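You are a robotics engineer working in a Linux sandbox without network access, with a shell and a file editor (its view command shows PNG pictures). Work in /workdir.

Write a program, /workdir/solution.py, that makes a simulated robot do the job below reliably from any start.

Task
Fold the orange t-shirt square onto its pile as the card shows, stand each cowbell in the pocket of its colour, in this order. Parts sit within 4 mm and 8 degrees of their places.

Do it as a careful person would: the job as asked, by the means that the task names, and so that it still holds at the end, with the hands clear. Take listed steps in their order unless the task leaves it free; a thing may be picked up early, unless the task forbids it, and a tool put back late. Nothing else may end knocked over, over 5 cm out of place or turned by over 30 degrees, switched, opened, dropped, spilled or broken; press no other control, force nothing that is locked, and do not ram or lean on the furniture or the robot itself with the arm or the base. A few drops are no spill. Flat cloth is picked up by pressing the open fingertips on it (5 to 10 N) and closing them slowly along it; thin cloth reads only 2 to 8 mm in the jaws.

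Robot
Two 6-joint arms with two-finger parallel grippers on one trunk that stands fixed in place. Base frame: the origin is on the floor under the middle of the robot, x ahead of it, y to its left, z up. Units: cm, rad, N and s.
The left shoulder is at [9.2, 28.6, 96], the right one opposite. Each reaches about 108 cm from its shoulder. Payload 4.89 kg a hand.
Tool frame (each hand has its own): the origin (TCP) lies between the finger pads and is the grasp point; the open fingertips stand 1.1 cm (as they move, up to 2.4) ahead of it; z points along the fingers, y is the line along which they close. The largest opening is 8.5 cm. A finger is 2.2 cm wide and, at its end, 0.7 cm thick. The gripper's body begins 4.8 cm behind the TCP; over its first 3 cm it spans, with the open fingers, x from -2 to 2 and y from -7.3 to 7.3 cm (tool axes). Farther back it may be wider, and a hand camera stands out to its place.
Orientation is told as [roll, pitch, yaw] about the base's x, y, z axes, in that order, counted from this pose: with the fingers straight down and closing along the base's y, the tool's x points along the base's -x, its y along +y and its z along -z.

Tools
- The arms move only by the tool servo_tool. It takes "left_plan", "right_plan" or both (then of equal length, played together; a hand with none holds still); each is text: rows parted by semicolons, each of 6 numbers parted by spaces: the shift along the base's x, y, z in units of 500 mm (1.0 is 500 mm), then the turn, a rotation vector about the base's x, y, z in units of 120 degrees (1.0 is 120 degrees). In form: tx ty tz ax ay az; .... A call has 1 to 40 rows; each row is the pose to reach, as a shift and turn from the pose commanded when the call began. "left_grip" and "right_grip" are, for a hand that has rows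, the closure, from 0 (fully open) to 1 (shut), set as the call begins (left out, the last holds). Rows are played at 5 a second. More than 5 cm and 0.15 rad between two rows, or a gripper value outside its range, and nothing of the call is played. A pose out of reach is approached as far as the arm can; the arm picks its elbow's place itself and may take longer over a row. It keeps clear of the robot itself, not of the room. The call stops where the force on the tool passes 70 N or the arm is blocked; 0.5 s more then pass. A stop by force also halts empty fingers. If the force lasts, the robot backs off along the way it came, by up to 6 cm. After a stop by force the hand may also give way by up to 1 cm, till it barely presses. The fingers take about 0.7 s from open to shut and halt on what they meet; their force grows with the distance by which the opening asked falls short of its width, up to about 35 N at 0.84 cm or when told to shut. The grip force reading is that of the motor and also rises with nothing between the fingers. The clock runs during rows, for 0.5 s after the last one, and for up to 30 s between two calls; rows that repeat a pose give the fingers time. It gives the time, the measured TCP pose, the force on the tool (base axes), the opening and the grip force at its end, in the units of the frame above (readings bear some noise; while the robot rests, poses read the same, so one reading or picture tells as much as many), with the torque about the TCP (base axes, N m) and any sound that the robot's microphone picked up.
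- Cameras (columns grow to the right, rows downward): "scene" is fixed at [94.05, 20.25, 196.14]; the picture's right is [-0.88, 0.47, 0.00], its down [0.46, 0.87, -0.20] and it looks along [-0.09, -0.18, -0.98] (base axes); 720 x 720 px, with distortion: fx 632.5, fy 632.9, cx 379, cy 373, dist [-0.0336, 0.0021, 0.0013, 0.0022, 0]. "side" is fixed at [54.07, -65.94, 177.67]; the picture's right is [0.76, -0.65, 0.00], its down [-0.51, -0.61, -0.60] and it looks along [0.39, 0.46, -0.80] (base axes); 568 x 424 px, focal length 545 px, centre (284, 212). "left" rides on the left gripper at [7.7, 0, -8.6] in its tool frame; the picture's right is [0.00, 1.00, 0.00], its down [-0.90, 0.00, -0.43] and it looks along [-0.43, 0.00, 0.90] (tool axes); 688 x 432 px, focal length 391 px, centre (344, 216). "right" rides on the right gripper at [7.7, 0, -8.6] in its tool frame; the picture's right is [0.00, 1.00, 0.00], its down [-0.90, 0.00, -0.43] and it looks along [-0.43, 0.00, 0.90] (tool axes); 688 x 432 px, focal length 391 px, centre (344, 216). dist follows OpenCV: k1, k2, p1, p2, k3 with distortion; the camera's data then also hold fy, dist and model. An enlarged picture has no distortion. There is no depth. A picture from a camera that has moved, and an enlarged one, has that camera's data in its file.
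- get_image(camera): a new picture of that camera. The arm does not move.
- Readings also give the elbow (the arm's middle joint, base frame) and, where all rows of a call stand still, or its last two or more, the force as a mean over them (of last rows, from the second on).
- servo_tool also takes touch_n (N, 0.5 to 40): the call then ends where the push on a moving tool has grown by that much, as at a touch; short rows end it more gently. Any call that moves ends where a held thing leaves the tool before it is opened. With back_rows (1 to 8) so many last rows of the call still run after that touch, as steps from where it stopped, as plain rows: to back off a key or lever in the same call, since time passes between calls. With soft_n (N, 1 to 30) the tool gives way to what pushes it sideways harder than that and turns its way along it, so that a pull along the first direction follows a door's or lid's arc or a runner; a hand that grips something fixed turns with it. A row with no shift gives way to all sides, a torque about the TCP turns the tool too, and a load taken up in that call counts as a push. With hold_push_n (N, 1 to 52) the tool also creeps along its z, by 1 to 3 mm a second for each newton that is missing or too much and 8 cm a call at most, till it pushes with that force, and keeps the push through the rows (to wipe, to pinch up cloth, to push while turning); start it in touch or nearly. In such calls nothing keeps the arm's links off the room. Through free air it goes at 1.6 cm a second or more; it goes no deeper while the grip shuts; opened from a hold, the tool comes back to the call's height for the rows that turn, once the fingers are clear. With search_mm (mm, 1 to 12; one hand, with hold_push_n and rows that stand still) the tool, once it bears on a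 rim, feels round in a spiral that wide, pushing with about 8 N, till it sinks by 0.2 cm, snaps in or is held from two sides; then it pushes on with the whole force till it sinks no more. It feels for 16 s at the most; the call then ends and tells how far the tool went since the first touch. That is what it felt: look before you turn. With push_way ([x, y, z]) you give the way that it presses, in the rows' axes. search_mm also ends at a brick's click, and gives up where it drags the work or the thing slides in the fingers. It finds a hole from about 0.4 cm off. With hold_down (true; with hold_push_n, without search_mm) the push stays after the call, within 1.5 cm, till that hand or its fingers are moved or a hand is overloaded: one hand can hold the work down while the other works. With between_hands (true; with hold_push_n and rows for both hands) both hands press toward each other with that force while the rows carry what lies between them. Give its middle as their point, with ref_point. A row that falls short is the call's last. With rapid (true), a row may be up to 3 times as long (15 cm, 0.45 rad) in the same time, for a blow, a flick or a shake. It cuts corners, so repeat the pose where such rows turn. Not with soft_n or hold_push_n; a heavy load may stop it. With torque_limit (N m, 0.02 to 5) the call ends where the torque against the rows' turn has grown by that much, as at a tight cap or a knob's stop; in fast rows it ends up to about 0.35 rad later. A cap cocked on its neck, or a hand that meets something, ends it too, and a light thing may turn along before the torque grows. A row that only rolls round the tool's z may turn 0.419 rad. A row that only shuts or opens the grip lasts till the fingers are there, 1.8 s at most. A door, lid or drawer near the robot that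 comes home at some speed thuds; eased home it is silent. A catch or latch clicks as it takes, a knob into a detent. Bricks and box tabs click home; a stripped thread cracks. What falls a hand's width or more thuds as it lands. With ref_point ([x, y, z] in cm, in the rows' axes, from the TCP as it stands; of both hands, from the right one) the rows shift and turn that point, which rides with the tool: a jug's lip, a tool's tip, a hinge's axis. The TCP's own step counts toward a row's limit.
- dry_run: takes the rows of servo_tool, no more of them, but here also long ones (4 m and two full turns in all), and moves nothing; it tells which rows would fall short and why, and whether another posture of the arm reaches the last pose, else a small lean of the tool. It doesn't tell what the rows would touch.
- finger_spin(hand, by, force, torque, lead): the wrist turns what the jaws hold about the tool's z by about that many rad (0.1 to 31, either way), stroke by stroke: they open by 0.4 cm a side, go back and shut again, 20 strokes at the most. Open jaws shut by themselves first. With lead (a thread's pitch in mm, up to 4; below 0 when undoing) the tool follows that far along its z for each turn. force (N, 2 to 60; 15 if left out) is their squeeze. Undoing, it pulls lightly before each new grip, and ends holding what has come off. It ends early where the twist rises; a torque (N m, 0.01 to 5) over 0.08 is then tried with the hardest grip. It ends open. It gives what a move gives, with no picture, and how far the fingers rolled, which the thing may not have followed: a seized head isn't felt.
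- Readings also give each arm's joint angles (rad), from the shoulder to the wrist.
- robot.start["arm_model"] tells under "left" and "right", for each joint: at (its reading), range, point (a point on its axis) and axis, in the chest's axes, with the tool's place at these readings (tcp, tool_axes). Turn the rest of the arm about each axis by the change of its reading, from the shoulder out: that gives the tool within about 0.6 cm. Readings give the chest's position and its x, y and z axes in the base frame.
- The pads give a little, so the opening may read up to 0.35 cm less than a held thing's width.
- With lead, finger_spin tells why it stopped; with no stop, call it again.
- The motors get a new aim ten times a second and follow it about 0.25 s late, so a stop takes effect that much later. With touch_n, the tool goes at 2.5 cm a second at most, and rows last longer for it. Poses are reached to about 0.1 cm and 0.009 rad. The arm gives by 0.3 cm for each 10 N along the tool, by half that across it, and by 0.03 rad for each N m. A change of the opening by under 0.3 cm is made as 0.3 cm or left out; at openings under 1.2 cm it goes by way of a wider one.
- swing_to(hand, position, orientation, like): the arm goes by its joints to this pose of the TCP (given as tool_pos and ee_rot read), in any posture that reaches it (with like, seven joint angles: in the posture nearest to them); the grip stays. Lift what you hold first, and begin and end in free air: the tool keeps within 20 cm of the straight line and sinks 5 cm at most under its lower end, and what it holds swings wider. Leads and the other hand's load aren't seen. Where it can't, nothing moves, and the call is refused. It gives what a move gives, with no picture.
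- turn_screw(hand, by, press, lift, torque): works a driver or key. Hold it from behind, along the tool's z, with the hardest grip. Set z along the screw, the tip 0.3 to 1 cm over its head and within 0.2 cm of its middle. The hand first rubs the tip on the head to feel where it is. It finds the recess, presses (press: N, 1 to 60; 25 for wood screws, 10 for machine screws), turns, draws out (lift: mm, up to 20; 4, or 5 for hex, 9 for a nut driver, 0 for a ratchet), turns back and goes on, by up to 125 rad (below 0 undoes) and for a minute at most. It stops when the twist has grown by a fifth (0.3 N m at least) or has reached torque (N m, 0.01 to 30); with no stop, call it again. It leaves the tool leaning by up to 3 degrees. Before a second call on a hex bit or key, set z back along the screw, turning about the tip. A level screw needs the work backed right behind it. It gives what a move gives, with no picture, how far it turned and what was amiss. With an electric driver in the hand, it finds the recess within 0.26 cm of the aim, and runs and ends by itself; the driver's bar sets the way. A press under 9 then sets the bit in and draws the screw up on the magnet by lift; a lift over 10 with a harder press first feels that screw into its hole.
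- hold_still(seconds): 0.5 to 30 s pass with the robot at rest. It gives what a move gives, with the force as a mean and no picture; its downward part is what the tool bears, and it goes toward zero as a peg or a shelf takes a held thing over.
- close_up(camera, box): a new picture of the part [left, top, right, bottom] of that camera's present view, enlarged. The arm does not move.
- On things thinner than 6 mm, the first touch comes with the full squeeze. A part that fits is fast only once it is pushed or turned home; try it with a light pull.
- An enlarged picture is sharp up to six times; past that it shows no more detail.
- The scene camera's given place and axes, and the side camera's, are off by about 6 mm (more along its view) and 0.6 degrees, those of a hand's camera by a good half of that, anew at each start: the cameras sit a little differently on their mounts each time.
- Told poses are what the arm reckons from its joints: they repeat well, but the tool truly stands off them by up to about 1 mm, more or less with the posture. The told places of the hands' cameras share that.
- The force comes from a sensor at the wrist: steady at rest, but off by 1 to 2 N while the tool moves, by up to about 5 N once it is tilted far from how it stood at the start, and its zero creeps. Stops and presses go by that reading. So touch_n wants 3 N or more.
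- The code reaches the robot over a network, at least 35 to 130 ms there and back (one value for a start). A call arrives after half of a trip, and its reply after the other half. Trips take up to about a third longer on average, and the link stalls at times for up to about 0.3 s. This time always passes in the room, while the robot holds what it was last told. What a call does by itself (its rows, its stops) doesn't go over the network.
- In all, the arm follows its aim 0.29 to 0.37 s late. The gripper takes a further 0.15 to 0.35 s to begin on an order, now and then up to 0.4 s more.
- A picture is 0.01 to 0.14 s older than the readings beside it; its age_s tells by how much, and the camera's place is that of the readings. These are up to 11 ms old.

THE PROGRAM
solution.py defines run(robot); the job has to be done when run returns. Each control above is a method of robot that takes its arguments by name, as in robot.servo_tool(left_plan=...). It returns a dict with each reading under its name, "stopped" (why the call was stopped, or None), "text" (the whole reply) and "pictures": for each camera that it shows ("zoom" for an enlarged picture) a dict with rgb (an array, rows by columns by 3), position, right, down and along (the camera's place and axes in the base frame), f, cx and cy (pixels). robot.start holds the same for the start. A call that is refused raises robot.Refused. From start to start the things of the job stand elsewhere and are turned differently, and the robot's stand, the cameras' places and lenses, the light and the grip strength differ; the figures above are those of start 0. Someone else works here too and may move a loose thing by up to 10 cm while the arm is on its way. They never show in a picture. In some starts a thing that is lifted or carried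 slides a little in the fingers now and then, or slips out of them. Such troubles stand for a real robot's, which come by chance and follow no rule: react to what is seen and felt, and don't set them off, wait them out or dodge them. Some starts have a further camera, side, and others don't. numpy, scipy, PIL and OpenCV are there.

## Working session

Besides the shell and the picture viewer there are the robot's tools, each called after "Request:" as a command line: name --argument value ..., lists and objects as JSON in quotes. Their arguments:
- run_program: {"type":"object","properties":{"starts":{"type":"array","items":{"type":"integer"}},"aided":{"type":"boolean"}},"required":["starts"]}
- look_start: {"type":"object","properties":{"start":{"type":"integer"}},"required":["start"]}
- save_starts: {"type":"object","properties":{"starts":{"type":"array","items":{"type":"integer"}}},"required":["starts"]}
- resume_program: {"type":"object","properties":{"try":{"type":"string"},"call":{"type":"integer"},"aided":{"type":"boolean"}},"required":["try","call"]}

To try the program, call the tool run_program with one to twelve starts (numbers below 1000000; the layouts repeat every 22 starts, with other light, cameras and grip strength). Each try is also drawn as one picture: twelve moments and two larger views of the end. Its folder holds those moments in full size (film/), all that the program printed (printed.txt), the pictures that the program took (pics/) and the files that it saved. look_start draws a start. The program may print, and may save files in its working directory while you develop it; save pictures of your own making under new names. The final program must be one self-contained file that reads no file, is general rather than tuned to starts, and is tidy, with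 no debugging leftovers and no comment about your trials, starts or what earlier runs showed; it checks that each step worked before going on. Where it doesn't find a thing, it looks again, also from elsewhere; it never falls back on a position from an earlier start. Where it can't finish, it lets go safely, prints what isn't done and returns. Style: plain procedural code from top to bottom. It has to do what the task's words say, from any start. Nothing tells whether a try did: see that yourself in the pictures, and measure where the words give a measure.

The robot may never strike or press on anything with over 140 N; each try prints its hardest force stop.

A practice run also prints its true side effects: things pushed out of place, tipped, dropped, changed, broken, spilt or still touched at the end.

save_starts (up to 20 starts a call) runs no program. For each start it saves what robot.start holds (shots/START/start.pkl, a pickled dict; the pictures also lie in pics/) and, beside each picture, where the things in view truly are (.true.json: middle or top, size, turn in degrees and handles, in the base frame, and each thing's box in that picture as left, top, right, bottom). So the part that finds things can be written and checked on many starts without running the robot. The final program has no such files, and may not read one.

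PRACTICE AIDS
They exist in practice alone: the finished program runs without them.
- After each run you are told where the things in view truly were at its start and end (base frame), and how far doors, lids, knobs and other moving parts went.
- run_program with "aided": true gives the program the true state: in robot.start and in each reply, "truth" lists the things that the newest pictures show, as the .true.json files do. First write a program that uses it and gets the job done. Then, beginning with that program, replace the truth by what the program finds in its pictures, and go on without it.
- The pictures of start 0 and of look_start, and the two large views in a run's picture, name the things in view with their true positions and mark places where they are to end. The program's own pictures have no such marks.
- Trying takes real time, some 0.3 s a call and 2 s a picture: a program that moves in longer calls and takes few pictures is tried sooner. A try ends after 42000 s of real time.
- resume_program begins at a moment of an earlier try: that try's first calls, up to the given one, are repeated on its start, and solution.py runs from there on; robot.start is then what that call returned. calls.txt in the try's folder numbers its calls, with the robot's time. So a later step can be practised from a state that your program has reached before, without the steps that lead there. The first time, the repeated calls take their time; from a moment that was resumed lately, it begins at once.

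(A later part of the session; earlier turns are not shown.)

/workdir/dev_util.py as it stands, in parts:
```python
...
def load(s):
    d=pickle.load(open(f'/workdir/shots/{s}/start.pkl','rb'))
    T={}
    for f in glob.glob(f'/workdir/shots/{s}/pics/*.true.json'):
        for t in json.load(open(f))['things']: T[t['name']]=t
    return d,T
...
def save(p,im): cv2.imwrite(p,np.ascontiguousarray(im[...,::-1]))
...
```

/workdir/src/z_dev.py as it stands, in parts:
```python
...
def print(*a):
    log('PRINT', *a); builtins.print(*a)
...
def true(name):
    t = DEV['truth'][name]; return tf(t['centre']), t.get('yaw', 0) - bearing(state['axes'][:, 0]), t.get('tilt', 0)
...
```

```bash
cd /workdir && grep -nE 'slide_board|SURVEY|Trouble' runs/016_start1591/log.txt | cut -c1-230 | tail -42
```

```text
220:224 travel<slide_board<arrange t=537.5 real=4265   | l [12.2, -11.0, 14.6] F[-0.4, -0.3, 0.0] w8.52 g0 | r [-8.1, -95.4, 27.6] F[0.2, -0.7, -0.5] w8.52 g0
221:226 travel<slide_board<arrange t=539.6 real=4270   | l [12.5, -11.7, 7.5] F[-0.9, 0.0, -0.2] w8.03 g0 | r [-8.1, -95.4, 27.6] F[-0.2, -0.5, -0.4] w8.52 g0
222:227 slide_board<arrange<put_board_back t=543.1 real=4277   | l [12.4, -11.7, 0.5] F[-0.4, -0.5, -0.1] w8.03 g0
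223:228 set_fingers<slide_board<arrange t=545.0 real=4282   | l [12.4, -11.7, 0.0] F[-1.4, -0.5, 0.2] w6.60 g27
224:229 slide_board<arrange<put_board_back t=547.7 real=4290   | l [12.5, -18.0, 0.0] F[-6.1, 19.2, 0.7] w6.60 g27
225:230 set_fingers<slide_board<arrange t=549.8 real=4294   | l [12.6, -18.0, 0.5] F[-0.4, -0.3, -0.3] w8.03 g0
226:231 slide_board<arrange<put_board_back t=551.0 real=4296   | l [12.6, -18.8, 7.5] F[-0.1, -0.3, -0.8] w8.03 g0
229:SURVEY board [12.13, -11.15] 1.12 sil[25.9, -20.9] gre[3.7, -5.7] red[23.1, -11.4] blu[29.2, -14.4] gol[34.9, -18.3] seated 0
230:235 travel<slide_board<arrange t=561.2 real=4316   | l [12.2, -11.1, 14.7] F[-0.8, -0.4, 0.1] w8.52 g0 | r [-8.1, -95.4, 27.6] F[-0.2, -0.8, 0.0] w8.52 g0
231:237 travel<slide_board<arrange t=563.3 real=4320   | l [12.5, -11.4, 7.4] F[-0.5, -0.7, -0.1] w8.03 g0 | r [-8.1, -95.4, 27.6] F[-0.1, -0.2, -0.1] w8.52 g0
232:238 slide_board<arrange<put_board_back t=566.8 real=4326   | l [12.5, -11.4, 0.4] F[-0.4, -0.4, 0.0] w8.03 g0
233:239 set_fingers<slide_board<arrange t=568.5 real=4331   | l [12.5, -11.4, -0.0] F[-0.3, -0.4, 0.3] w6.60 g27
234:240 slide_board<arrange<put_board_back t=571.2 real=4339   | l [12.5, -18.1, 0.0] F[-4.4, 16.4, 1.2] w6.60 g25
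235:241 set_fingers<slide_board<arrange t=573.6 real=4344   | l [12.5, -18.1, 0.5] F[-0.4, -0.5, -0.5] w8.03 g0
236:242 slide_board<arrange<put_board_back t=574.7 real=4346   | l [12.7, -18.8, 7.4] F[-0.6, -0.4, -0.1] w8.03 g0
239:SURVEY board [12.11, -11.13] 0.8 sil[25.9, -20.9] gre[3.7, -5.7] red[23.1, -11.4] blu[29.2, -14.3] gol[34.9, -18.3] seated 0
240:246 travel<slide_board<arrange t=584.8 real=4368   | l [12.2, -11.1, 14.6] F[-0.4, 0.0, 0.0] w8.52 g0 | r [-8.1, -95.4, 27.6] F[-0.1, -0.1, -0.8] w8.52 g0
241:248 travel<slide_board<arrange t=587.0 real=4374   | l [12.5, -11.7, 7.4] F[-0.2, -0.3, -0.2] w8.03 g0 | r [-8.1, -95.4, 27.6] F[-0.3, -0.3, -0.7] w8.52 g0
242:249 slide_board<arrange<put_board_back t=590.5 real=4383   | l [12.5, -11.7, 0.5] F[-1.0, -0.7, 0.2] w8.03 g0
243:250 set_fingers<slide_board<arrange t=592.4 real=4387   | l [12.5, -11.7, -0.0] F[-0.3, 0.0, 0.1] w6.60 g27
244:251 slide_board<arrange<put_board_back t=595.1 real=4395   | l [12.6, -18.0, -0.0] F[-5.0, 19.0, 0.4] w6.60 g27
245:252 set_fingers<slide_board<arrange t=597.2 real=4400   | l [12.6, -18.0, 0.4] F[-0.3, -0.2, -0.3] w8.03 g0
246:253 slide_board<arrange<put_board_back t=598.3 real=4402   | l [12.6, -18.8, 7.4] F[-0.7, -0.2, -0.3] w8.03 g0
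249:SURVEY board [12.2, -11.13] 0.8 sil[26.0, -20.9] gre[3.7, -5.7] red[23.1, -11.4] blu[29.3, -14.3] gol[35.0, -18.3] seated 0
250:257 travel<slide_board<arrange t=608.8 real=4424   | l [12.3, -11.1, 14.7] F[-0.4, 0.2, 0.0] w8.52 g0 | r [-8.1, -95.4, 27.6] F[0.0, -0.1, -0.1] w8.52 g0
251:259 travel<slide_board<arrange t=611.0 real=4431   | l [12.5, -11.4, 7.4] F[-0.3, -0.7, -0.1] w8.03 g0 | r [-8.1, -95.4, 27.6] F[0.4, 0.2, -0.2] w8.52 g0
252:260 slide_board<arrange<put_board_back t=614.5 real=4443   | l [12.6, -11.3, 0.4] F[0.0, 0.0, 0.3] w8.03 g0
253:261 set_fingers<slide_board<arrange t=616.4 real=4453   | l [12.5, -11.3, -0.0] F[0.6, -0.4, 0.6] w6.60 g26
254:262 slide_board<arrange<put_board_back t=618.6 real=4465 STOP stopped in row 6 (left hand): the held thing left   | l [12.6, -15.1, -0.0] F[-0.3, -0.2, 1.4] w6.60 g25
255:263 set_fingers<slide_board<arrange t=620.5 real=4471   | l [12.6, -15.1, 0.4] F[-0.3, -0.2, 0.0] w8.03 g0
256:264 slide_board<arrange<put_board_back t=621.6 real=4474   | l [12.5, -15.2, 7.4] F[-0.5, -0.7, -0.6] w8.03 g0
259:SURVEY board [12.15, -11.1] 0.48 sil[25.9, -20.8] gre[3.7, -5.7] red[23.1, -11.4] blu[29.3, -14.3] gol[34.9, -18.3] seated 0
260:268 travel<slide_board<arrange t=632.1 real=4507   | l [12.2, -11.1, 15.1] F[-0.5, -0.3, -0.2] w8.52 g0 | r [-8.1, -95.4, 27.6] F[-0.3, -0.1, -0.4] w8.52 g0
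261:270 travel<slide_board<arrange t=634.3 real=4515   | l [12.4, -11.5, 7.9] F[-0.7, -0.2, 0.2] w8.03 g0 | r [-8.1, -95.4, 27.6] F[-0.5, -0.1, -0.4] w8.52 g0
262:271 slide_board<arrange<put_board_back t=637.8 real=4525   | l [12.4, -11.5, 1.0] F[-0.4, -0.4, -0.5] w8.03 g0
263:272 set_fingers<slide_board<arrange t=639.5 real=4532   | l [12.4, -11.5, 0.5] F[-1.0, -0.5, 0.6] w6.60 g27
264:273 slide_board<arrange<put_board_back t=642.1 real=4545   | l [12.5, -18.1, 0.4] F[-4.7, 18.4, -0.4] w6.60 g26
265:274 set_fingers<slide_board<arrange t=644.3 real=4551   | l [12.5, -18.1, 0.9] F[-0.4, -0.2, 0.0] w8.03 g0
266:275 slide_board<arrange<put_board_back t=645.4 real=4554   | l [12.5, -18.8, 7.9] F[-0.8, -0.1, 0.0] w8.03 g0
269:SURVEY board [12.12, -11.15] 0.48 sil[26.0, -20.9] gre[3.7, -5.7] red[23.1, -11.4] blu[29.3, -14.3] gol[34.9, -18.3] seated 0
278:    raise Trouble("the board and the cowbells don't get to their places")
279:<run_path>.Trouble: the board and the cowbells don't get to their places
```

```bash
cd /workdir && for d in runs/01[456]_start*; do [ -f $d/log.txt ] && echo "$d $(grep -E 'SURVEY' $d/log.txt | awk '{print $3 $4 $5}' | sed -E 's/\.[0-9]+//g' | uniq | tr '\n' ' ' | cut -c1-200)"; done; grep -nE 'slide_board|SURVEY|Trouble' runs/016_start1591/log.txt | cut -c1-200 | head -30
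```

```text
runs/014_start1205 [14,-16]0 [42,-16]-0 [14,-16]0 
runs/015_start1320 [13,-21]11 [13,-18]11 
runs/015_start1343 [16,-22]-0 [27,-12]-0 
runs/015_start1366 [13,-28]4 [16,-16]63 [13,-28]5 
runs/015_start1390 [15,-20]0 [15,-13]0 
runs/015_start1413 [10,-18]0 
runs/015_start1436 [34,-22]161 [40,-13]161 
runs/015_start1460 [30,-33]175 [39,-15]195 
runs/015_start1484 
runs/015_start1508 [24,-32]11 [33,-17]60 
runs/015_start1533 [14,-18]-0 [14,-13]-0 [14,-18]-0 [14,-18]0 [14,-18]-0 [14,-18]0 [14,-18]-0 
runs/015_start1559 [17,-27]177 [17,-12]98 
runs/015_start1575 [18,-16]95 [18,-14]95 
runs/016_start1584 [13,-21]11 [13,-17]11 [13,-21]11 
runs/016_start1585 [16,-22]-0 [16,-21]-0 [23,-12]-0 [16,-21]0 
runs/016_start1587 [22,-23]12 [43,-16]12 [22,-23]12 
runs/016_start1588 [15,-20]-0 [15,-14]-0 
runs/016_start1589 [10,-18]0 [10,-16]0 [10,-18]0 
runs/016_start1591 [12,-18]-0 [12,-10]-0 [12,-11]0 [12,-11]1 [12,-11]0 
runs/016_start1592 [31,-33]176 [42,-23]186 [31,-33]176 
runs/016_start1593 [16,-16]3 [17,-13]3 
runs/016_start1597 [18,-16]94 [29,-9]94 
runs/016_start1601 [14,-16]0 [42,-16]0 
runs/016_start1602 [34,-18]157 [33,-11]147 [34,-18]156 
runs/016_start1604 [16,-21]1 [16,-12]1 [16,-21]1 
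2:SURVEY board [12.55, -18.83] -0.8 sil[25.9, -20.9] gre[3.6, -5.8] red[20.8, -34.2] blu[8.6, -45.3] gol[34.9, -18.2] seated 0
18:SURVEY board [12.58, -18.8] -0.88 sil[25.9, -20.9] gre[3.6, -5.7] red[23.0, -11.4] blu[8.6, -45.3] gol[34.9, -18.3] seated 0
32:SURVEY board [12.58, -18.83] -0.88 sil[25.9, -20.9] gre[3.7, -5.7] red[23.1, -11.4] blu[29.3, -14.4] gol[34.9, -18.3] seated 0
33:029 travel<slide_board<arrange t=67.8 real=165   | l [12.5, -18.9, 15.1] F[0.5, 0.1, 0.1] w8.52 g0 | r [-7.9, -95.2, 28.3] F[-0.3, 0.2, -0.4] w8.52 g0
34:031 travel<slide_board<arrange t=69.9 real=171   | l [12.8, -19.2, 7.9] F[0.5, -0.2, 0.5] w8.03 g0 | r [-7.9, -95.2, 28.3] F[-0.3, -0.4, -0.8] w8.52 g0
35:032 slide_board<arrange<clear_area t=73.5 real=177   | l [12.8, -19.2, 1.0] F[-0.2, -0.1, 0.4] w8.03 g0
36:033 set_fingers<slide_board<arrange t=75.2 real=182   | l [12.8, -19.2, 0.6] F[0.8, 0.2, 1.8] w6.60 g26
37:034 slide_board<arrange<clear_area t=77.9 real=190   | l [12.5, -9.9, 0.5] F[-0.3, 0.2, 0.1] w6.60 g26
38:035 set_fingers<slide_board<arrange t=79.6 real=194   | l [12.5, -9.9, 0.9] F[0.2, -0.5, -0.2] w8.03 g0
39:036 slide_board<arrange<clear_area t=80.7 real=196   | l [12.5, -9.9, 8.0] F[-0.2, 0.3, -0.7] w8.03 g0
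42:SURVEY board [12.12, -10.28] -0.48 sil[25.9, -20.9] gre[3.6, -5.7] red[23.1, -11.4] blu[29.2, -14.3] gol[34.9, -18.3] seated 0
109:SURVEY board [12.2, -10.0] -0.68 sil[26.0, -20.9] gre[3.7, -5.7] red[23.1, -11.4] blu[29.3, -14.4] gol[35.0, -18.3] seated 0
110:103 travel<slide_board<arrange t=263.2 real=3520   | l [12.2, -10.1, 14.7] F[-0.2, -0.1, -0.5] w8.52 g0 | r [-8.1, -95.4, 27.6] F[0.2, -0.4, -0.5] w8.52 g0
111:105 travel<slide_board<arrange t=265.4 real=3526   | l [12.5, -10.3, 7.5] F[-0.2, -0.3, 0.0] w8.03 g0 | r [-8.1, -95.4, 27.6] F[-0.8, -0.2, -0.4] w8.52 g0
112:106 slide_board<arrange<put_board_back t=268.9 real=3533   | l [12.5, -10.3, 0.5] F[-0.6, -0.2, 0.1] w8.03 g0
113:107 set_fingers<slide_board<arrange t=271.2 real=3539   | l [12.4, -10.3, 0.0] F[-0.9, -0.2, -0.2] w6.60 g26
114:108 slide_board<arrange<put_board_back t=274.6 real=3549   | l [12.6, -18.2, -0.0] F[0.8, 18.6, -0.6] w6.60 g25
115:109 set_fingers<slide_board<arrange t=276.7 real=3554   | l [12.6, -18.2, 0.4] F[-0.1, 0.5, -0.7] w8.03 g0
116:110 slide_board<arrange<put_board_back t=277.8 real=3557   | l [12.6, -18.9, 7.4] F[-0.2, 0.0, -0.5] w8.03 g0
119:SURVEY board [12.25, -11.1] 0.32 sil[25.9, -20.9] gre[3.7, -5.6] red[23.1, -11.4] blu[29.3, -14.3] gol[34.9, -18.3] seated 0
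120:114 travel<slide_board<arrange t=288.9 real=3585   | l [12.2, -11.2, 14.7] F[0.1, -0.1, -0.1] w8.52 g0 | r [-8.1, -95.4, 27.6] F[0.2, -0.2, 0.1] w8.52 g0
121:116 travel<slide_board<arrange t=291.1 real=3591   | l [12.6, -11.5, 7.4] F[-0.4, -0.2, -0.5] w8.03 g0 | r [-8.1, -95.4, 27.6] F[0.1, -0.3, 0.0] w8.52 g0
122:117 slide_board<arrange<put_board_back t=294.6 real=3597   | l [12.6, -11.5, 0.5] F[0.2, 0.0, -0.1] w8.03 g0
123:118 set_fingers<slide_board<arrange t=297.2 real=3606   | l [12.6, -11.5, 0.1] F[-1.4, 0.2, 2.9] w6.60 g27
124:119 slide_board<arrange<put_board_back t=299.9 real=3614   | l [12.6, -18.2, 0.0] F[-0.2, 19.2, 0.7] w6.60 g26
125:120 set_fingers<slide_board<arrange t=302.0 real=3619   | l [12.6, -18.2, 0.5] F[0.1, 0.4, -0.5] w8.03 g0
126:121 slide_board<arrange<put_board_back t=303.1 real=3621   | l [12.5, -18.9, 7.4] F[-0.6, 0.0, -0.5] w8.03 g0
129:SURVEY board [12.23, -11.15] 0.48 sil[25.9, -20.9] gre[3.7, -5.7] red[23.1, -11.4] blu[29.3, -14.3] gol[35.0, -18.3] seated 0
130:125 travel<slide_board<arrange t=313.4 real=3646   | l [12.2, -11.2, 14.6] F[-0.3, 0.2, -0.6] w8.52 g0 | r [-8.1, -95.4, 27.6] F[0.0, -0.6, -0.5] w8.52 g0
131:127 travel<slide_board<arrange t=315.6 real=3653   | l [12.5, -11.8, 7.5] F[-0.1, -0.3, -0.3] w8.03 g0 | r [-8.1, -95.4, 27.6] F[-0.3, 0.0, -0.3] w8.52 g0
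```

```bash
cd /workdir && ls runs/016_start1591/pics | tail -8; ls runs/016_start1591; python3 - <<'E'
import json,glob
t=json.load(open(sorted(glob.glob('/workdir/shots/7/pics/*scene*.true.json'))[0]))
t=t['things'] if isinstance(t,dict) else t
for x in t:
    if 'board' in x['name']: print(x)
E
```

```text
303_left.json
303_left.png
312_left.json
312_left.png
314_left.json
314_left.png
324_left.json
324_left.png
calls.txt
film
film.png
log.txt
pics
printed.txt
shots.pkl
solution.py
{'name': 'prize board', 'centre': [70.2, 25.1, 75.2], 'size': [6.6, 27.0, 2.4], 'yaw': -1.0, 'tilt': 0, 'foot_top_z': [74.0, 76.4], 'box': [195, 297, 291, 391]}
```

```bash
cd /workdir && python3 rows.py '016_start1[56]0[17]' 5 2>&1 | tail -3; cat rows.py | head -40; for s in 1587 1597 1601 1585; do grep -E 'draw_cloth<lay_face|fold_over<lay_face|PINCH lay|SHIRT (lay|fold_far)' runs/016_start$s/log.txt | cut -c1-190; echo; done
```

```text
"""montage of cloth stages: python3 rows.py 'runpattern' [scale] -> tmp/a.jpg"""
from dl import *
G=core('a_base.py','b_see.py','c_find.py'); g=type('g',(),G); st=G['state']
def setup2(s):
    st.clear(); st.update(origin=s['origin'],axes=s['axes'],reply=s['reply'],tint=dict(s['tint']),mount=dict(s['mount'])); g.set_frame(s['origin'][:2],g.bearing(s['axes'][:,0])); return s['shot']
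def centre(sh):
    d=sh['along']+(-0.19)*sh['down']*1.0; d=sh['along']*np.cos(.148)-sh['down']*np.sin(.148); return (sh['position']-d*sh['position'][2]/d[2])[:2]
def cell(s,half=27,sc=4,h=None,mid=None):
    sh=setup2(s); a=s.get('args'); o=s.get('outline')
    if mid is None: mid=(o.max(0)+o.min(0))/2 if o is not None else centre(sh)
    if h is None: h=a[2] if a else 4.1
    v=g.plan_view(sh,mid,half,h,sc); im=v['rgb'].copy(); p0=v['places'][0,0]
    P=lambda q:np.round((np.asarray(q)[...,1::-1]-p0[::-1])*sc).astype(np.int32)
    if o is not None and OUT: cv2.polylines(im,[P(o)],True,(0,255,0),1)
    for hand,p,R,w in s.get('marks',[]):
        y=R[:2,1]/np.linalg.norm(R[:2,1]); cv2.line(im,tuple(P(p-y*w/2).tolist()),tuple(P(p+y*w/2).tolist()),(255,0,255) if hand=='left' else (0,0,255),2)
    for n,c in (('pile0',(0,0,255)),('pile1',(0,255,255))):
        if n in s['truth'] and o is None:
            t=tru(s,n); cv2.polylines(im,[P(g.box(t[0][:2],t[1]+90,np.array([10.95,9.1]),0))],True,c,1)
    return label(im[::-1,::-1],'%d/%d %d %s'%(s['start'],s['start']%22,s['n'],s['by'].split('<')[1 if s['by'].startswith('look<') and not s['by'].startswith('look<look') else -1][:12]))
OUT='-n' not in sys.argv
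if __name__=='__main__':
    A=[a for a in sys.argv[1:] if a[0]!='-']; sc=float(A[1]) if len(A)>1 else 4; only=A[2].split(',') if len(A)>2 else None; half=float(A[3]) if len(A)>3 else 27; rows={}
    for s in shots(A[0]):
        by=s['by']
        if (only and any(w in by for w in only)) or (not only and ('outline' in s or any(w in by for w in('overhang','find_pile')) or by=='look')): rows.setdefault(s['dir'],[]).append(cell(s,half,sc))
    if only: out=tile([c for r in rows.values() for c in r],int(A[4]) if len(A)>4 else 6)
    else:
        n=max(map(len,rows.values())); out=tile([c for r in rows.values() for c in r+[r[0]*0]*(n-len(r))],n)
    save('/workdir/tmp/a.jpg',out)
SHIRT lay_face_down<fold_shirt x 6.5 34.83 y -22.33 23.67 area 888.74 rect [20.75, 0.73] -1.93 [13.93, 23.02] TRUE None
PINCH lay_face_down<fold_shirt True r [9.6, -53.6, 0.0] lean 33 w0.25 l [28.9, -53.4, -0.0] lean 30 w0.44
085 draw_cloth<lay_face_down<fold_shirt t=213.2 real=1817   | l [27.2, -17.2, 25.8] F[8.9, -10.7, -3.1] w0.36 g31 | r [27.1, -55.5, 25.7] F[-8.5, 7.3, 1.3] w0.25 g31
086 draw_cloth<lay_face_down<fold_shirt t=216.1 real=1881   | l [-2.8, -17.2, 1.5] F[8.6, -10.7, -1.2] w0.36 g31 | r [-3.0, -55.6, 1.2] F[-8.8, 8.2, 1.5] w0.25 g31
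087 draw_cloth<fold_over<lay_face_down t=219.8 real=1991   | l [6.4, -17.1, 1.5] F[5.0, -3.9, 2.8] w0.32 g31 | r [6.8, -54.4, 1.3] F[-4.3, 5.5, -3.0] w0.25 g31
088 let_go<fold_over<lay_face_down t=221.9 real=2045   | l [6.5, -17.0, 1.6] F[-0.5, 0.8, 3.1] w3.04 g0 | r [6.8, -54.6, 1.6] F[-0.1, 0.5, -1.3] w3.04 g0
089 let_go<fold_over<lay_face_down t=223.7 real=2063   | l [9.0, -16.9, 12.6] F[-0.3, 1.7, 2.8] w3.04 g0 | r [9.2, -53.9, 12.6] F[0.5, 1.1, -4.0] w3.04 g0
SHIRT fold_far_side<fold_shirt x 0.83 33.33 y -22.67 21.5 area 1076.64 rect [17.08, -0.58] 0.0 [16.25, 22.08] TRUE None

SHIRT lay_face_down<fold_shirt x 7.83 33.0 y -22.17 24.0 area 834.75 rect [20.45, 1.01] -1.41 [12.46, 23.15] TRUE None
PINCH lay_face_down<fold_shirt True r [10.6, -58.1, 0.0] lean 33 w0.20 l [28.8, -59.3, -0.0] lean 18 w0.40
094 draw_cloth<lay_face_down<fold_shirt t=239.6 real=2221   | l [27.2, -22.6, 25.9] F[8.6, -7.9, -1.2] w0.36 g36 | r [27.2, -60.8, 25.7] F[-9.7, 9.5, 2.2] w0.20 g36
095 draw_cloth<lay_face_down<fold_shirt t=242.8 real=2315   | l [-2.9, -22.6, 1.5] F[9.2, -7.8, -0.7] w0.36 g36 | r [-2.9, -60.9, 1.2] F[-9.8, 9.8, 2.1] w0.20 g36
096 draw_cloth<fold_over<lay_face_down t=246.6 real=2437   | l [6.4, -22.5, 1.5] F[5.3, -6.4, 1.1] w0.36 g36 | r [6.8, -59.7, 1.3] F[-6.1, 5.9, 0.2] w0.20 g36
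097 let_go<fold_over<lay_face_down t=249.1 real=2505   | l [6.4, -22.2, 1.5] F[-0.6, -0.5, 2.1] w3.04 g0 | r [6.7, -60.0, 1.5] F[-0.3, 0.6, -0.8] w3.00 g0
098 let_go<fold_over<lay_face_down t=250.6 real=2528   | l [8.9, -22.2, 12.6] F[-0.4, -0.4, 0.3] w3.04 g0 | r [9.2, -59.3, 12.5] F[0.0, 0.1, -0.9] w3.00 g0
SHIRT fold_far_side<fold_shirt x 0.67 34.17 y -21.67 19.67 area 859.1 rect [11.81, -2.13] 30.96 [18.06, 18.68] TRUE None

SHIRT lay_face_down<fold_shirt x 3.33 36.33 y -22.67 21.67 area 1042.06 rect [19.82, -0.55] 0.9 [16.44, 22.16] TRUE None
PINCH lay_face_down<fold_shirt True r [5.2, -48.7, 0.0] lean 33 w0.23 l [29.1, -52.1, -0.0] lean 18 w0.57
099 draw_cloth<lay_face_down<fold_shirt t=247.3 real=1866   | l [24.4, -17.3, 22.9] F[8.6, -9.6, 1.4] w0.47 g21 | r [24.4, -55.5, 22.9] F[-9.7, 8.6, 0.4] w0.23 g34
100 draw_cloth<lay_face_down<fold_shirt t=250.1 real=1954   | l [-2.7, -17.4, 1.5] F[9.4, -9.6, 0.9] w0.47 g20 | r [-2.9, -55.6, 1.2] F[-9.5, 9.2, 1.0] w0.23 g33
101 draw_cloth<fold_over<lay_face_down t=254.0 real=2085   | l [6.5, -17.3, 1.4] F[6.2, -5.3, -0.4] w0.44 g34 | r [6.8, -54.5, 1.4] F[-7.7, 6.3, -0.5] w0.23 g34
102 let_go<fold_over<lay_face_down t=256.3 real=2155   | l [6.4, -17.0, 1.5] F[-0.2, 0.3, 0.8] w3.04 g0 | r [6.7, -54.7, 1.4] F[-2.5, 0.7, 0.1] w2.99 g0
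103 let_go<fold_over<lay_face_down t=257.9 real=2178   | l [9.0, -17.0, 12.6] F[-0.2, 0.4, -0.5] w3.04 g0 | r [9.3, -54.0, 12.5] F[-2.2, 1.0, -1.3] w3.04 g0
SHIRT fold_far_side<fold_shirt x 0.83 34.17 y -24.17 20.67 area 921.64 rect [12.52, -4.06] 29.29 [17.37, 19.66] TRUE None

SHIRT lay_face_down<fold_shirt x 4.33 35.5 y -22.17 22.67 area 982.0 rect [19.97, 0.28] -0.52 [15.57, 22.41] TRUE None
PINCH lay_face_down<fold_shirt True l [6.4, -38.2, 0.0] lean 33 w0.33 r [28.2, -37.9, -0.0] lean 12 w0.56
077 draw_cloth<lay_face_down<fold_shirt t=184.8 real=1718   | l [24.9, -31.9, 22.8] F[-1.5, -4.8, -1.3] w0.29 g31 | r [26.3, -71.2, 22.7] F[0.6, 5.4, -2.2] w0.33 g31
078 draw_cloth<lay_face_down<fold_shirt t=187.5 real=1790   | l [-2.3, -31.9, 1.3] F[-1.2, -4.5, -1.0] w0.29 g31 | r [-1.0, -71.3, 1.3] F[0.8, 5.6, -2.2] w0.33 g31
079 draw_cloth<fold_over<lay_face_down t=191.2 real=1893   | l [7.4, -33.0, 1.4] F[1.8, -4.6, 1.3] w0.29 g31 | r [6.0, -71.3, 1.4] F[-1.5, 3.6, 1.9] w0.33 g31
080 let_go<fold_over<lay_face_down t=193.0 real=1939   | l [7.5, -33.0, 1.5] F[1.5, -0.9, 2.8] w2.96 g0 | r [6.1, -71.5, 1.6] F[-2.0, -0.6, 3.7] w3.00 g0
081 let_go<fold_over<lay_face_down t=194.5 real=1967   | l [10.1, -33.7, 12.5] F[2.4, -1.1, 0.9] w2.96 g0 | r [8.7, -71.4, 12.6] F[-1.3, -0.7, 1.4] w3.00 g0
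SHIRT fold_far_side<fold_shirt x 2.17 31.0 y -23.17 21.67 area 1044.99 rect [16.32, -0.49] 3.01 [14.2, 22.66] TRUE None
```

```bash
cd /workdir && python3 - <<'E'
from PIL import Image
import glob
fs=['runs/016_start1597/film/09_212s.png','runs/016_start1597/film/10_256s.png','runs/016_start1601/film/09_218s.png','runs/016_start1601/film/10_264s.png']
ims=[Image.open(f).convert('RGB') for f in fs]; print([i.size for i in ims])
w,h=ims[0].size; o=Image.new('RGB',(2*w,2*h))
for k,i in enumerate(ims): o.paste(i,((k%2)*w,(k//2)*h))
o.thumbnail((1400,1400)); o.save('tmp/b.jpg',quality=88)
E
```

```text
[(640, 400), (640, 400), (640, 400), (640, 400)]
```

View /workdir/tmp/b.jpg

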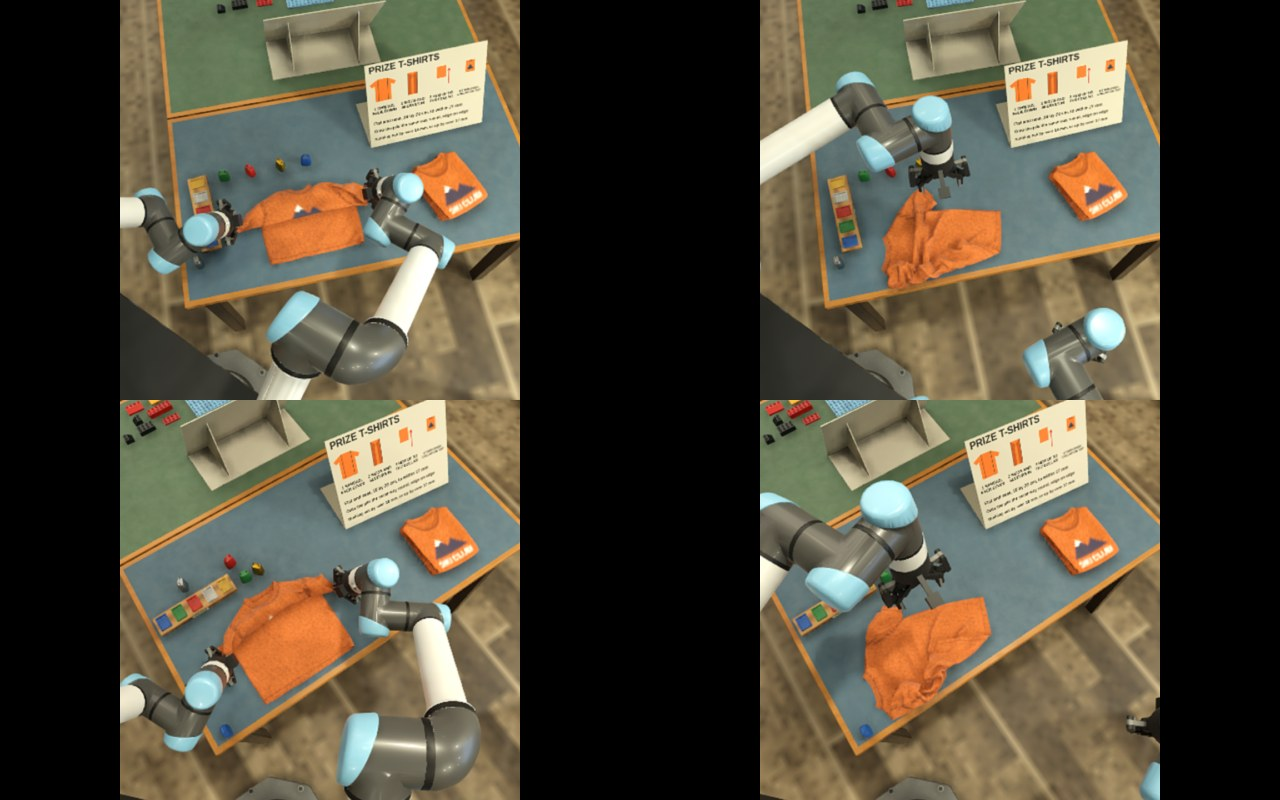

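View /workdir/tmp/a.jpg

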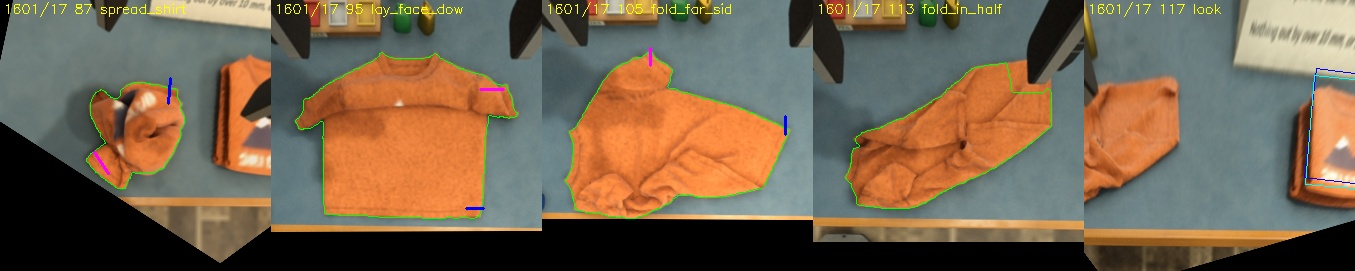

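```bash
cd /workdir && for s in 1584 1589 1592 1604 1585 1591 1602; do echo $s; grep -E 'draw_cloth<lay_face|draw_cloth<fold_over<lay_face|PINCH lay|SHIRT (fold_far)|draw_cloth<spread|let_go<spread' runs/016_start$s/log.txt | sed -E 's/real=[0-9]+//' | cut -c1-170 | sed -n '2p;4,9p'; done
```

```text
1584
046 let_go<spread_shirt<fold_shirt t=116.9    | l [22.0, -38.5, 1.2] F[-0.2, -0.6, -0.1] w3.49 g0 | r [22.0, -78.5, 1.3] F[0.1, 0.8, 0.2] w3.49 g0
PINCH lay_face_down<fold_shirt True l [8.1, -47.3, 0.0] lean 33 w0.32 r [27.1, -44.0, -0.0] lean 12 w0.32
053 draw_cloth<lay_face_down<fold_shirt t=142.2    | l [25.0, -38.1, 22.9] F[0.1, -6.3, 0.0] w0.27 g38 | r [25.2, -76.8, 22.8] F[0.2, 5.2, 1.1] w0.27 g14
054 draw_cloth<lay_face_down<fold_shirt t=145.0    | l [-2.3, -38.1, 1.3] F[-0.3, -6.4, -0.4] w0.27 g38 | r [-2.0, -76.9, 1.4] F[0.2, 5.3, 1.0] w0.27 g14
055 draw_cloth<fold_over<lay_face_down t=148.8    | l [7.5, -39.3, 1.3] F[-1.9, 0.9, 1.8] w0.27 g39 | r [7.2, -76.9, 1.3] F[1.7, 0.6, 0.1] w0.27 g13
SHIRT fold_far_side<fold_shirt x 1.5 31.0 y -22.67 20.83 area 1037.87 rect [16.26, -0.46] 3.3 [14.38, 21.72] TRUE None
1589
046 let_go<spread_shirt<fold_shirt t=112.0    | l [21.9, -37.4, 1.2] F[0.9, -0.8, 0.0] w3.51 g0 | r [22.0, -77.4, 1.3] F[1.1, 0.0, -0.1] w3.48 g0
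PINCH lay_face_down<fold_shirt True l [7.3, -46.3, 0.0] lean 33 w0.32 r [26.3, -42.3, -0.0] lean 12 w0.41
053 draw_cloth<lay_face_down<fold_shirt t=141.5    | l [24.8, -37.1, 22.9] F[1.1, -6.2, 1.0] w0.32 g33 | r [25.2, -75.8, 22.9] F[1.5, 4.7, -0.3] w0.35 g10
054 draw_cloth<lay_face_down<fold_shirt t=144.4    | l [-2.4, -37.0, 1.4] F[1.2, -6.1, 1.0] w0.32 g34 | r [-2.0, -75.8, 1.5] F[1.5, 4.7, -0.8] w0.35 g11
055 draw_cloth<fold_over<lay_face_down t=148.2    | l [7.4, -38.2, 1.3] F[-1.1, -2.9, 0.8] w0.32 g33 | r [7.2, -75.8, 1.4] F[-0.5, 1.8, 2.6] w0.35 g11
SHIRT fold_far_side<fold_shirt x 1.67 32.17 y -23.17 20.83 area 1043.9 rect [16.81, -1.02] 2.94 [15.06, 21.69] TRUE None
1592
046 let_go<spread_shirt<fold_shirt t=110.7    | l [22.0, -28.0, 1.2] F[-1.1, -0.7, -0.5] w3.52 g0 | r [21.9, -68.0, 1.3] F[0.4, 0.1, 0.5] w3.47 g0
PINCH lay_face_down<fold_shirt True l [7.6, -36.4, 0.0] lean 33 w0.24 r [27.0, -33.5, -0.0] lean 12 w0.48
053 draw_cloth<lay_face_down<fold_shirt t=134.1    | l [24.9, -27.6, 22.9] F[-1.1, -4.1, -1.3] w0.24 g31 | r [25.2, -66.4, 22.9] F[1.2, 4.4, 0.4] w0.32 g31
054 draw_cloth<lay_face_down<fold_shirt t=136.8    | l [-2.3, -27.6, 1.4] F[-1.2, -4.1, -1.1] w0.24 g31 | r [-2.1, -66.4, 1.5] F[0.5, 4.0, 0.5] w0.32 g30
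055 draw_cloth<fold_over<lay_face_down t=140.5    | l [7.5, -28.8, 1.3] F[1.2, -1.2, 3.1] w0.19 g31 | r [7.2, -66.4, 1.4] F[-0.2, 1.2, 1.7] w0.32 g31
SHIRT fold_far_side<fold_shirt x 1.83 30.33 y -23.17 20.83 area 1030.32 rect [15.94, -0.57] 3.27 [13.92, 22.11] TRUE None
1604
046 let_go<spread_shirt<fold_shirt t=112.3    | l [21.9, -31.8, 1.3] F[0.4, 0.5, 0.0] w3.55 g0 | r [22.0, -71.8, 1.3] F[0.7, 1.5, -0.2] w3.47 g0
PINCH lay_face_down<fold_shirt True l [7.7, -40.5, 0.0] lean 33 w0.35 r [27.1, -37.3, -0.0] lean 12 w0.61
053 draw_cloth<lay_face_down<fold_shirt t=136.5    | l [25.0, -31.5, 22.9] F[-0.1, -3.3, 0.8] w0.32 g23 | r [25.2, -70.2, 22.8] F[1.7, 5.4, 0.0] w0.29 g23
054 draw_cloth<lay_face_down<fold_shirt t=139.3    | l [-2.2, -31.5, 1.3] F[0.0, -3.9, 0.9] w0.32 g23 | r [-2.0, -70.2, 1.4] F[2.6, 4.9, -0.2] w0.29 g23
055 draw_cloth<fold_over<lay_face_down t=143.1    | l [7.5, -32.7, 1.3] F[-0.5, -1.7, 1.4] w0.32 g23 | r [7.2, -70.3, 1.3] F[-2.6, 0.4, 2.5] w0.29 g22
SHIRT fold_far_side<fold_shirt x 1.83 31.67 y -23.33 20.83 area 1059.18 rect [16.7, -1.18] 1.59 [14.85, 21.89] TRUE None
1585
070 let_go<spread_shirt<fold_shirt t=162.2    | l [22.0, -32.5, 1.3] F[-1.3, 1.0, -0.7] w3.52 g0 | r [22.0, -72.6, 1.2] F[0.0, -0.6, -2.0] w3.52 g0
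PINCH lay_face_down<fold_shirt True l [6.4, -38.2, 0.0] lean 33 w0.33 r [28.2, -37.9, -0.0] lean 12 w0.56
077 draw_cloth<lay_face_down<fold_shirt t=184.8    | l [24.9, -31.9, 22.8] F[-1.5, -4.8, -1.3] w0.29 g31 | r [26.3, -71.2, 22.7] F[0.6, 5.4, -2.2] w0.33 g31
078 draw_cloth<lay_face_down<fold_shirt t=187.5    | l [-2.3, -31.9, 1.3] F[-1.2, -4.5, -1.0] w0.29 g31 | r [-1.0, -71.3, 1.3] F[0.8, 5.6, -2.2] w0.33 g31
079 draw_cloth<fold_over<lay_face_down t=191.2    | l [7.4, -33.0, 1.4] F[1.8, -4.6, 1.3] w0.29 g31 | r [6.0, -71.3, 1.4] F[-1.5, 3.6, 1.9] w0.33 g31
SHIRT fold_far_side<fold_shirt x 2.17 31.0 y -23.17 21.67 area 1044.99 rect [16.32, -0.49] 3.01 [14.2, 22.66] TRUE None
1591
046 let_go<spread_shirt<fold_shirt t=110.3    | l [21.9, -30.3, 1.3] F[1.1, -0.6, -0.9] w3.52 g0 | r [22.0, -70.2, 1.2] F[-0.5, -0.4, 0.1] w3.48 g0
PINCH lay_face_down<fold_shirt True l [7.9, -38.9, 0.0] lean 33 w0.29 r [27.3, -37.3, -0.0] lean 12 w0.48
053 draw_cloth<lay_face_down<fold_shirt t=134.3    | l [24.8, -29.5, 22.8] F[1.4, -5.5, -0.3] w0.23 g44 | r [26.3, -69.0, 22.8] F[-1.3, 3.9, -0.2] w0.33 g45
054 draw_cloth<lay_face_down<fold_shirt t=137.0    | l [-2.4, -29.5, 1.4] F[1.4, -6.0, 0.5] w0.23 g45 | r [-0.9, -69.1, 1.4] F[-1.0, 3.8, 0.8] w0.33 g45
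055 draw_cloth<fold_over<lay_face_down t=140.8    | l [7.4, -30.8, 1.3] F[-0.7, -1.7, 1.1] w0.20 g45 | r [6.1, -69.1, 1.3] F[0.4, 0.3, -0.8] w0.33 g45
SHIRT fold_far_side<fold_shirt x 0.67 34.5 y -23.17 21.17 area 1066.33 rect [16.5, 0.21] 7.51 [16.49, 22.55] TRUE None
1602
046 let_go<spread_shirt<fold_shirt t=109.7    | l [22.0, -31.0, 1.3] F[-0.2, -0.3, -0.1] w3.56 g0 | r [22.0, -71.1, 1.2] F[-0.6, -0.3, 0.5] w3.48 g0
PINCH lay_face_down<fold_shirt True l [7.8, -40.1, 0.0] lean 33 w0.32 r [26.0, -35.3, -0.0] lean 12 w0.60
053 draw_cloth<lay_face_down<fold_shirt t=134.1    | l [25.0, -31.0, 22.8] F[-0.2, -2.8, 0.4] w0.32 g20 | r [24.8, -69.2, 22.8] F[-1.2, 3.6, 0.6] w0.36 g20
054 draw_cloth<lay_face_down<fold_shirt t=136.8    | l [-2.2, -31.0, 1.3] F[-0.3, -2.5, 0.8] w0.32 g19 | r [-2.5, -69.2, 1.4] F[-0.5, 3.4, 0.8] w0.36 g20
055 draw_cloth<fold_over<lay_face_down t=140.5    | l [7.5, -32.1, 1.3] F[-0.2, -0.5, 0.9] w0.28 g20 | r [7.6, -69.2, 1.2] F[1.2, 1.7, -0.8] w0.36 g20
SHIRT fold_far_side<fold_shirt x 2.17 32.67 y -22.5 21.0 area 1053.79 rect [17.32, -0.3] 2.29 [15.11, 21.84] TRUE None
```

```bash
cd /workdir && grep -nE 'STOP.*held|CARRIED|PICK|LOWER|HELD|CHECK|SURVEY|Trouble' runs/016_start1587/log.txt | sed -E 's/real=[0-9]+//' | cut -c1-200 | tail -75
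```

```text
235:PICK silver ('left', 0, 2.5, [23.5, -28.9])
237:HELD silver fit-exp [0.0, -0.0, -0.1] swing 0.0 true-exp [-0.03, 0.03, -0.08] tilt 0 true-fit [-0.03, 0.03, 0.02] board true-fit [0.05, 0.03, -0.0]
241:LOWER 0.11
244:CARRIED silver True {'into_pocket': True}
247:SURVEY board [22.28, -23.6] 12.8 sil[23.5, -28.9] gol[24.7, -34.1] gre[22.3, -5.4] red[41.5, -43.0] blu[52.0, -23.5] seated 2
252:PICK red ('left', 0, 2.5, [22.3, -23.6])
254:HELD red fit-exp [0.09, 0.0, 0.5] swing 2.0 true-exp [0.02, -0.01, 0.32] tilt 1 true-fit [0.03, -0.01, -0.18] board true-fit [0.05, 0.03, -0.0]
258:LOWER -0.07
261:CARRIED red True {'into_pocket': True}
264:SURVEY board [22.31, -23.6] 12.48 sil[23.5, -28.9] red[22.3, -23.6] gol[24.6, -34.1] gre[22.4, -5.4] blu[52.0, -23.5] seated 3
269:PICK green ('left', 0, 2.5, [21.1, -18.3])
271:HELD green fit-exp [0.14, -0.0, -0.05] swing 2.0 true-exp [-0.08, -0.02, -0.08] tilt 0 true-fit [-0.12, -0.02, -0.03] board true-fit [0.0, 0.02, -0.0]
275:LOWER 0.08
278:CARRIED green True {'into_pocket': True}
281:SURVEY board [22.25, -23.63] 12.68 sil[23.4, -28.9] red[22.2, -23.6] gol[24.6, -34.2] gre[21.1, -18.4] blu[52.0, -23.5] seated 4
286:PICK blue ('left', 0, 2.5, [19.9, -13.1])
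287:271 carry_bell<seat_bells t=605.9  STOP stopped in row 12 (left hand): the held thing left ['heard: thud'] | l [33.1, -17.4, 10.9] F[-0.8, 0.1, 0.4] w0.00 g23
290:CARRIED blue False {'into_pocket': True}
292:SURVEY board [22.28, -23.6] 12.48 sil[23.4, -28.9] red[22.3, -23.6] gol[24.6, -34.1] gre[21.1, -18.3] blu[33.6, -25.4] LYING seated 4
298:PICK blue None
299:CARRIED blue False {}
301:SURVEY board [22.25, -23.63] 12.8 sil[23.4, -28.9] red[22.2, -23.6] gol[24.6, -34.2] gre[21.1, -18.4] blu[34.6, -30.7] LYING seated 4
306:PICK blue ('left', 0, 3.6, [32.5, -22.0])
310:LOWER -0.0
313:CARRIED blue True {}
315:SURVEY board [22.28, -23.63] 12.48 sil[23.4, -28.9] red[22.3, -23.6] gol[24.6, -34.2] gre[21.1, -18.4] blu[32.5, -22.2] LYING seated 4
320:PICK blue ('left', 37, 3.6, [32.5, -22.0])
324:LOWER -0.03
327:CARRIED blue True {}
329:SURVEY board [22.28, -23.63] 12.8 sil[23.5, -28.9] red[22.3, -23.6] gol[24.7, -34.2] gre[21.1, -18.4] blu[32.5, -22.1] LYING seated 4
334:PICK blue ('left', 37, 3.6, [32.5, -22.0])
338:LOWER -0.0
341:CARRIED blue True {}
343:SURVEY board [22.28, -23.63] 12.48 sil[23.4, -28.9] red[22.3, -23.6] gol[24.6, -34.2] gre[21.1, -18.4] blu[32.6, -22.0] LYING seated 4
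345:PICK blue None
346:CARRIED blue False {}
349:SURVEY board [22.28, -23.6] 12.48 sil[23.4, -28.9] red[22.3, -23.6] gol[24.6, -34.1] gre[21.1, -18.3] blu[32.6, -22.1] LYING seated 4
354:PICK blue ('left', 37, 3.6, [32.5, -22.0])
358:LOWER 0.03
361:CARRIED blue True {}
363:SURVEY board [22.28, -23.6] 12.68 sil[23.5, -28.9] red[22.3, -23.6] gol[24.7, -34.1] gre[21.1, -18.3] blu[32.5, -22.2] LYING seated 4
368:PICK blue ('left', 37, 3.6, [32.5, -22.0])
369:342 carry_bell<set_aside<seat_bells t=771.5  STOP stopped in row 4 (left hand): the held thing left   | l [32.9, -22.5, 5.0] F[1.5, -1.9, -0.8] w0.80 g2
372:CARRIED blue False {}
374:SURVEY board [22.28, -23.6] 12.68 sil[23.5, -28.9] red[22.3, -23.6] gol[24.7, -34.1] gre[21.1, -18.3] blu[32.1, -22.1] LYING seated 4
379:PICK blue ('left', 37, 3.6, [32.5, -22.0])
383:LOWER 0.07
386:CARRIED blue True {}
388:SURVEY board [22.31, -23.6] 12.8 sil[23.5, -28.9] red[22.3, -23.6] gol[24.7, -34.1] gre[21.1, -18.3] blu[32.6, -22.0] LYING seated 4
393:PICK blue ('left', 37, 3.6, [32.5, -22.0])
397:LOWER 0.01
400:CARRIED blue True {}
402:SURVEY board [22.28, -23.6] 12.68 sil[23.5, -28.9] red[22.3, -23.6] gol[24.7, -34.1] gre[21.1, -18.3] blu[32.6, -22.0] LYING seated 4
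407:PICK blue ('left', 50, 3.6, [32.5, -22.0])
408:376 carry_bell<set_aside<seat_bells t=847.6  STOP stopped in row 19 (left hand): the held thing left  | l [32.6, -22.1, 8.3] F[2.0, -2.6, -1.2] w0.00 g24
411:CARRIED blue False {}
413:SURVEY board [22.25, -23.63] 12.48 sil[23.4, -28.9] red[22.2, -23.6] gol[24.6, -34.2] gre[21.1, -18.4] blu[34.4, -23.6] LYING seated 4
418:PICK blue ('left', 50, 3.6, [32.5, -22.0])
419:386 carry_bell<set_aside<seat_bells t=871.9  STOP stopped in row 28 (left hand): the held thing left  | l [32.5, -22.0, 4.6] F[-0.6, 1.8, 3.0] w0.00 g25
422:CARRIED blue False {}
424:SURVEY board [22.31, -23.65] 12.8 sil[23.5, -28.9] red[22.3, -23.6] gol[24.7, -34.2] gre[21.1, -18.4] blu[31.9, -21.6] seated 4
429:PICK blue ('left', 0, 2.5, [19.9, -13.1])
431:HELD blue fit-exp [0.14, 0.0, -0.0] swing 2.0 true-exp [0.03, 0.03, -0.0] tilt 0 true-fit [-0.01, 0.03, -0.0] board true-fit [0.05, 0.03, 0.0]
435:LOWER 0.02
438:CARRIED blue True {'into_pocket': True}
440:SURVEY board [22.25, -23.63] 12.68 sil[23.4, -28.9] gre[21.1, -18.4] red[22.2, -23.6] gol[24.6, -34.2] blu[19.9, -13.1] seated 5
442:CHECK True ['blue', 'green', 'red', 'silver']
447:SURVEY board [22.32, -23.6] 12.52 sil[23.5, -28.9] gre[21.1, -18.3] red[22.3, -23.6] blu[20.0, -13.1] gol[27.2, -38.4] LYING seated 4
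452:SURVEY board [22.31, -23.6] 12.68 sil[23.5, -28.9] gre[21.1, -18.3] red[22.3, -23.6] blu[19.9, -13.1] gol[27.2, -38.3] LYING seated 4
457:SURVEY board [22.29, -23.63] 12.52 sil[23.5, -28.9] gre[21.1, -18.4] red[22.3, -23.6] blu[19.9, -13.1] gol[27.0, -38.3] LYING seated 4
462:SURVEY board [22.28, -23.63] 12.52 sil[23.5, -28.9] gre[21.1, -18.4] red[22.3, -23.6] blu[19.9, -13.1] gol[27.0, -38.3] LYING seated 4
467:SURVEY board [22.28, -23.6] 12.68 sil[23.5, -28.9] gre[21.1, -18.3] red[22.3, -23.6] blu[19.9, -13.1] gol[27.1, -38.3] LYING seated 4
472:SURVEY board [22.28, -23.6] 12.68 sil[23.5, -28.9] gre[21.1, -18.3] red[22.3, -23.6] blu[19.9, -13.1] gol[27.2, -38.4] LYING seated 4
478:    raise Trouble("not in their pockets: " + ", ".join(sorted(set(COLOURS) - state["seated"])))
479:<run_path>.Trouble: not in their pockets: gold
```

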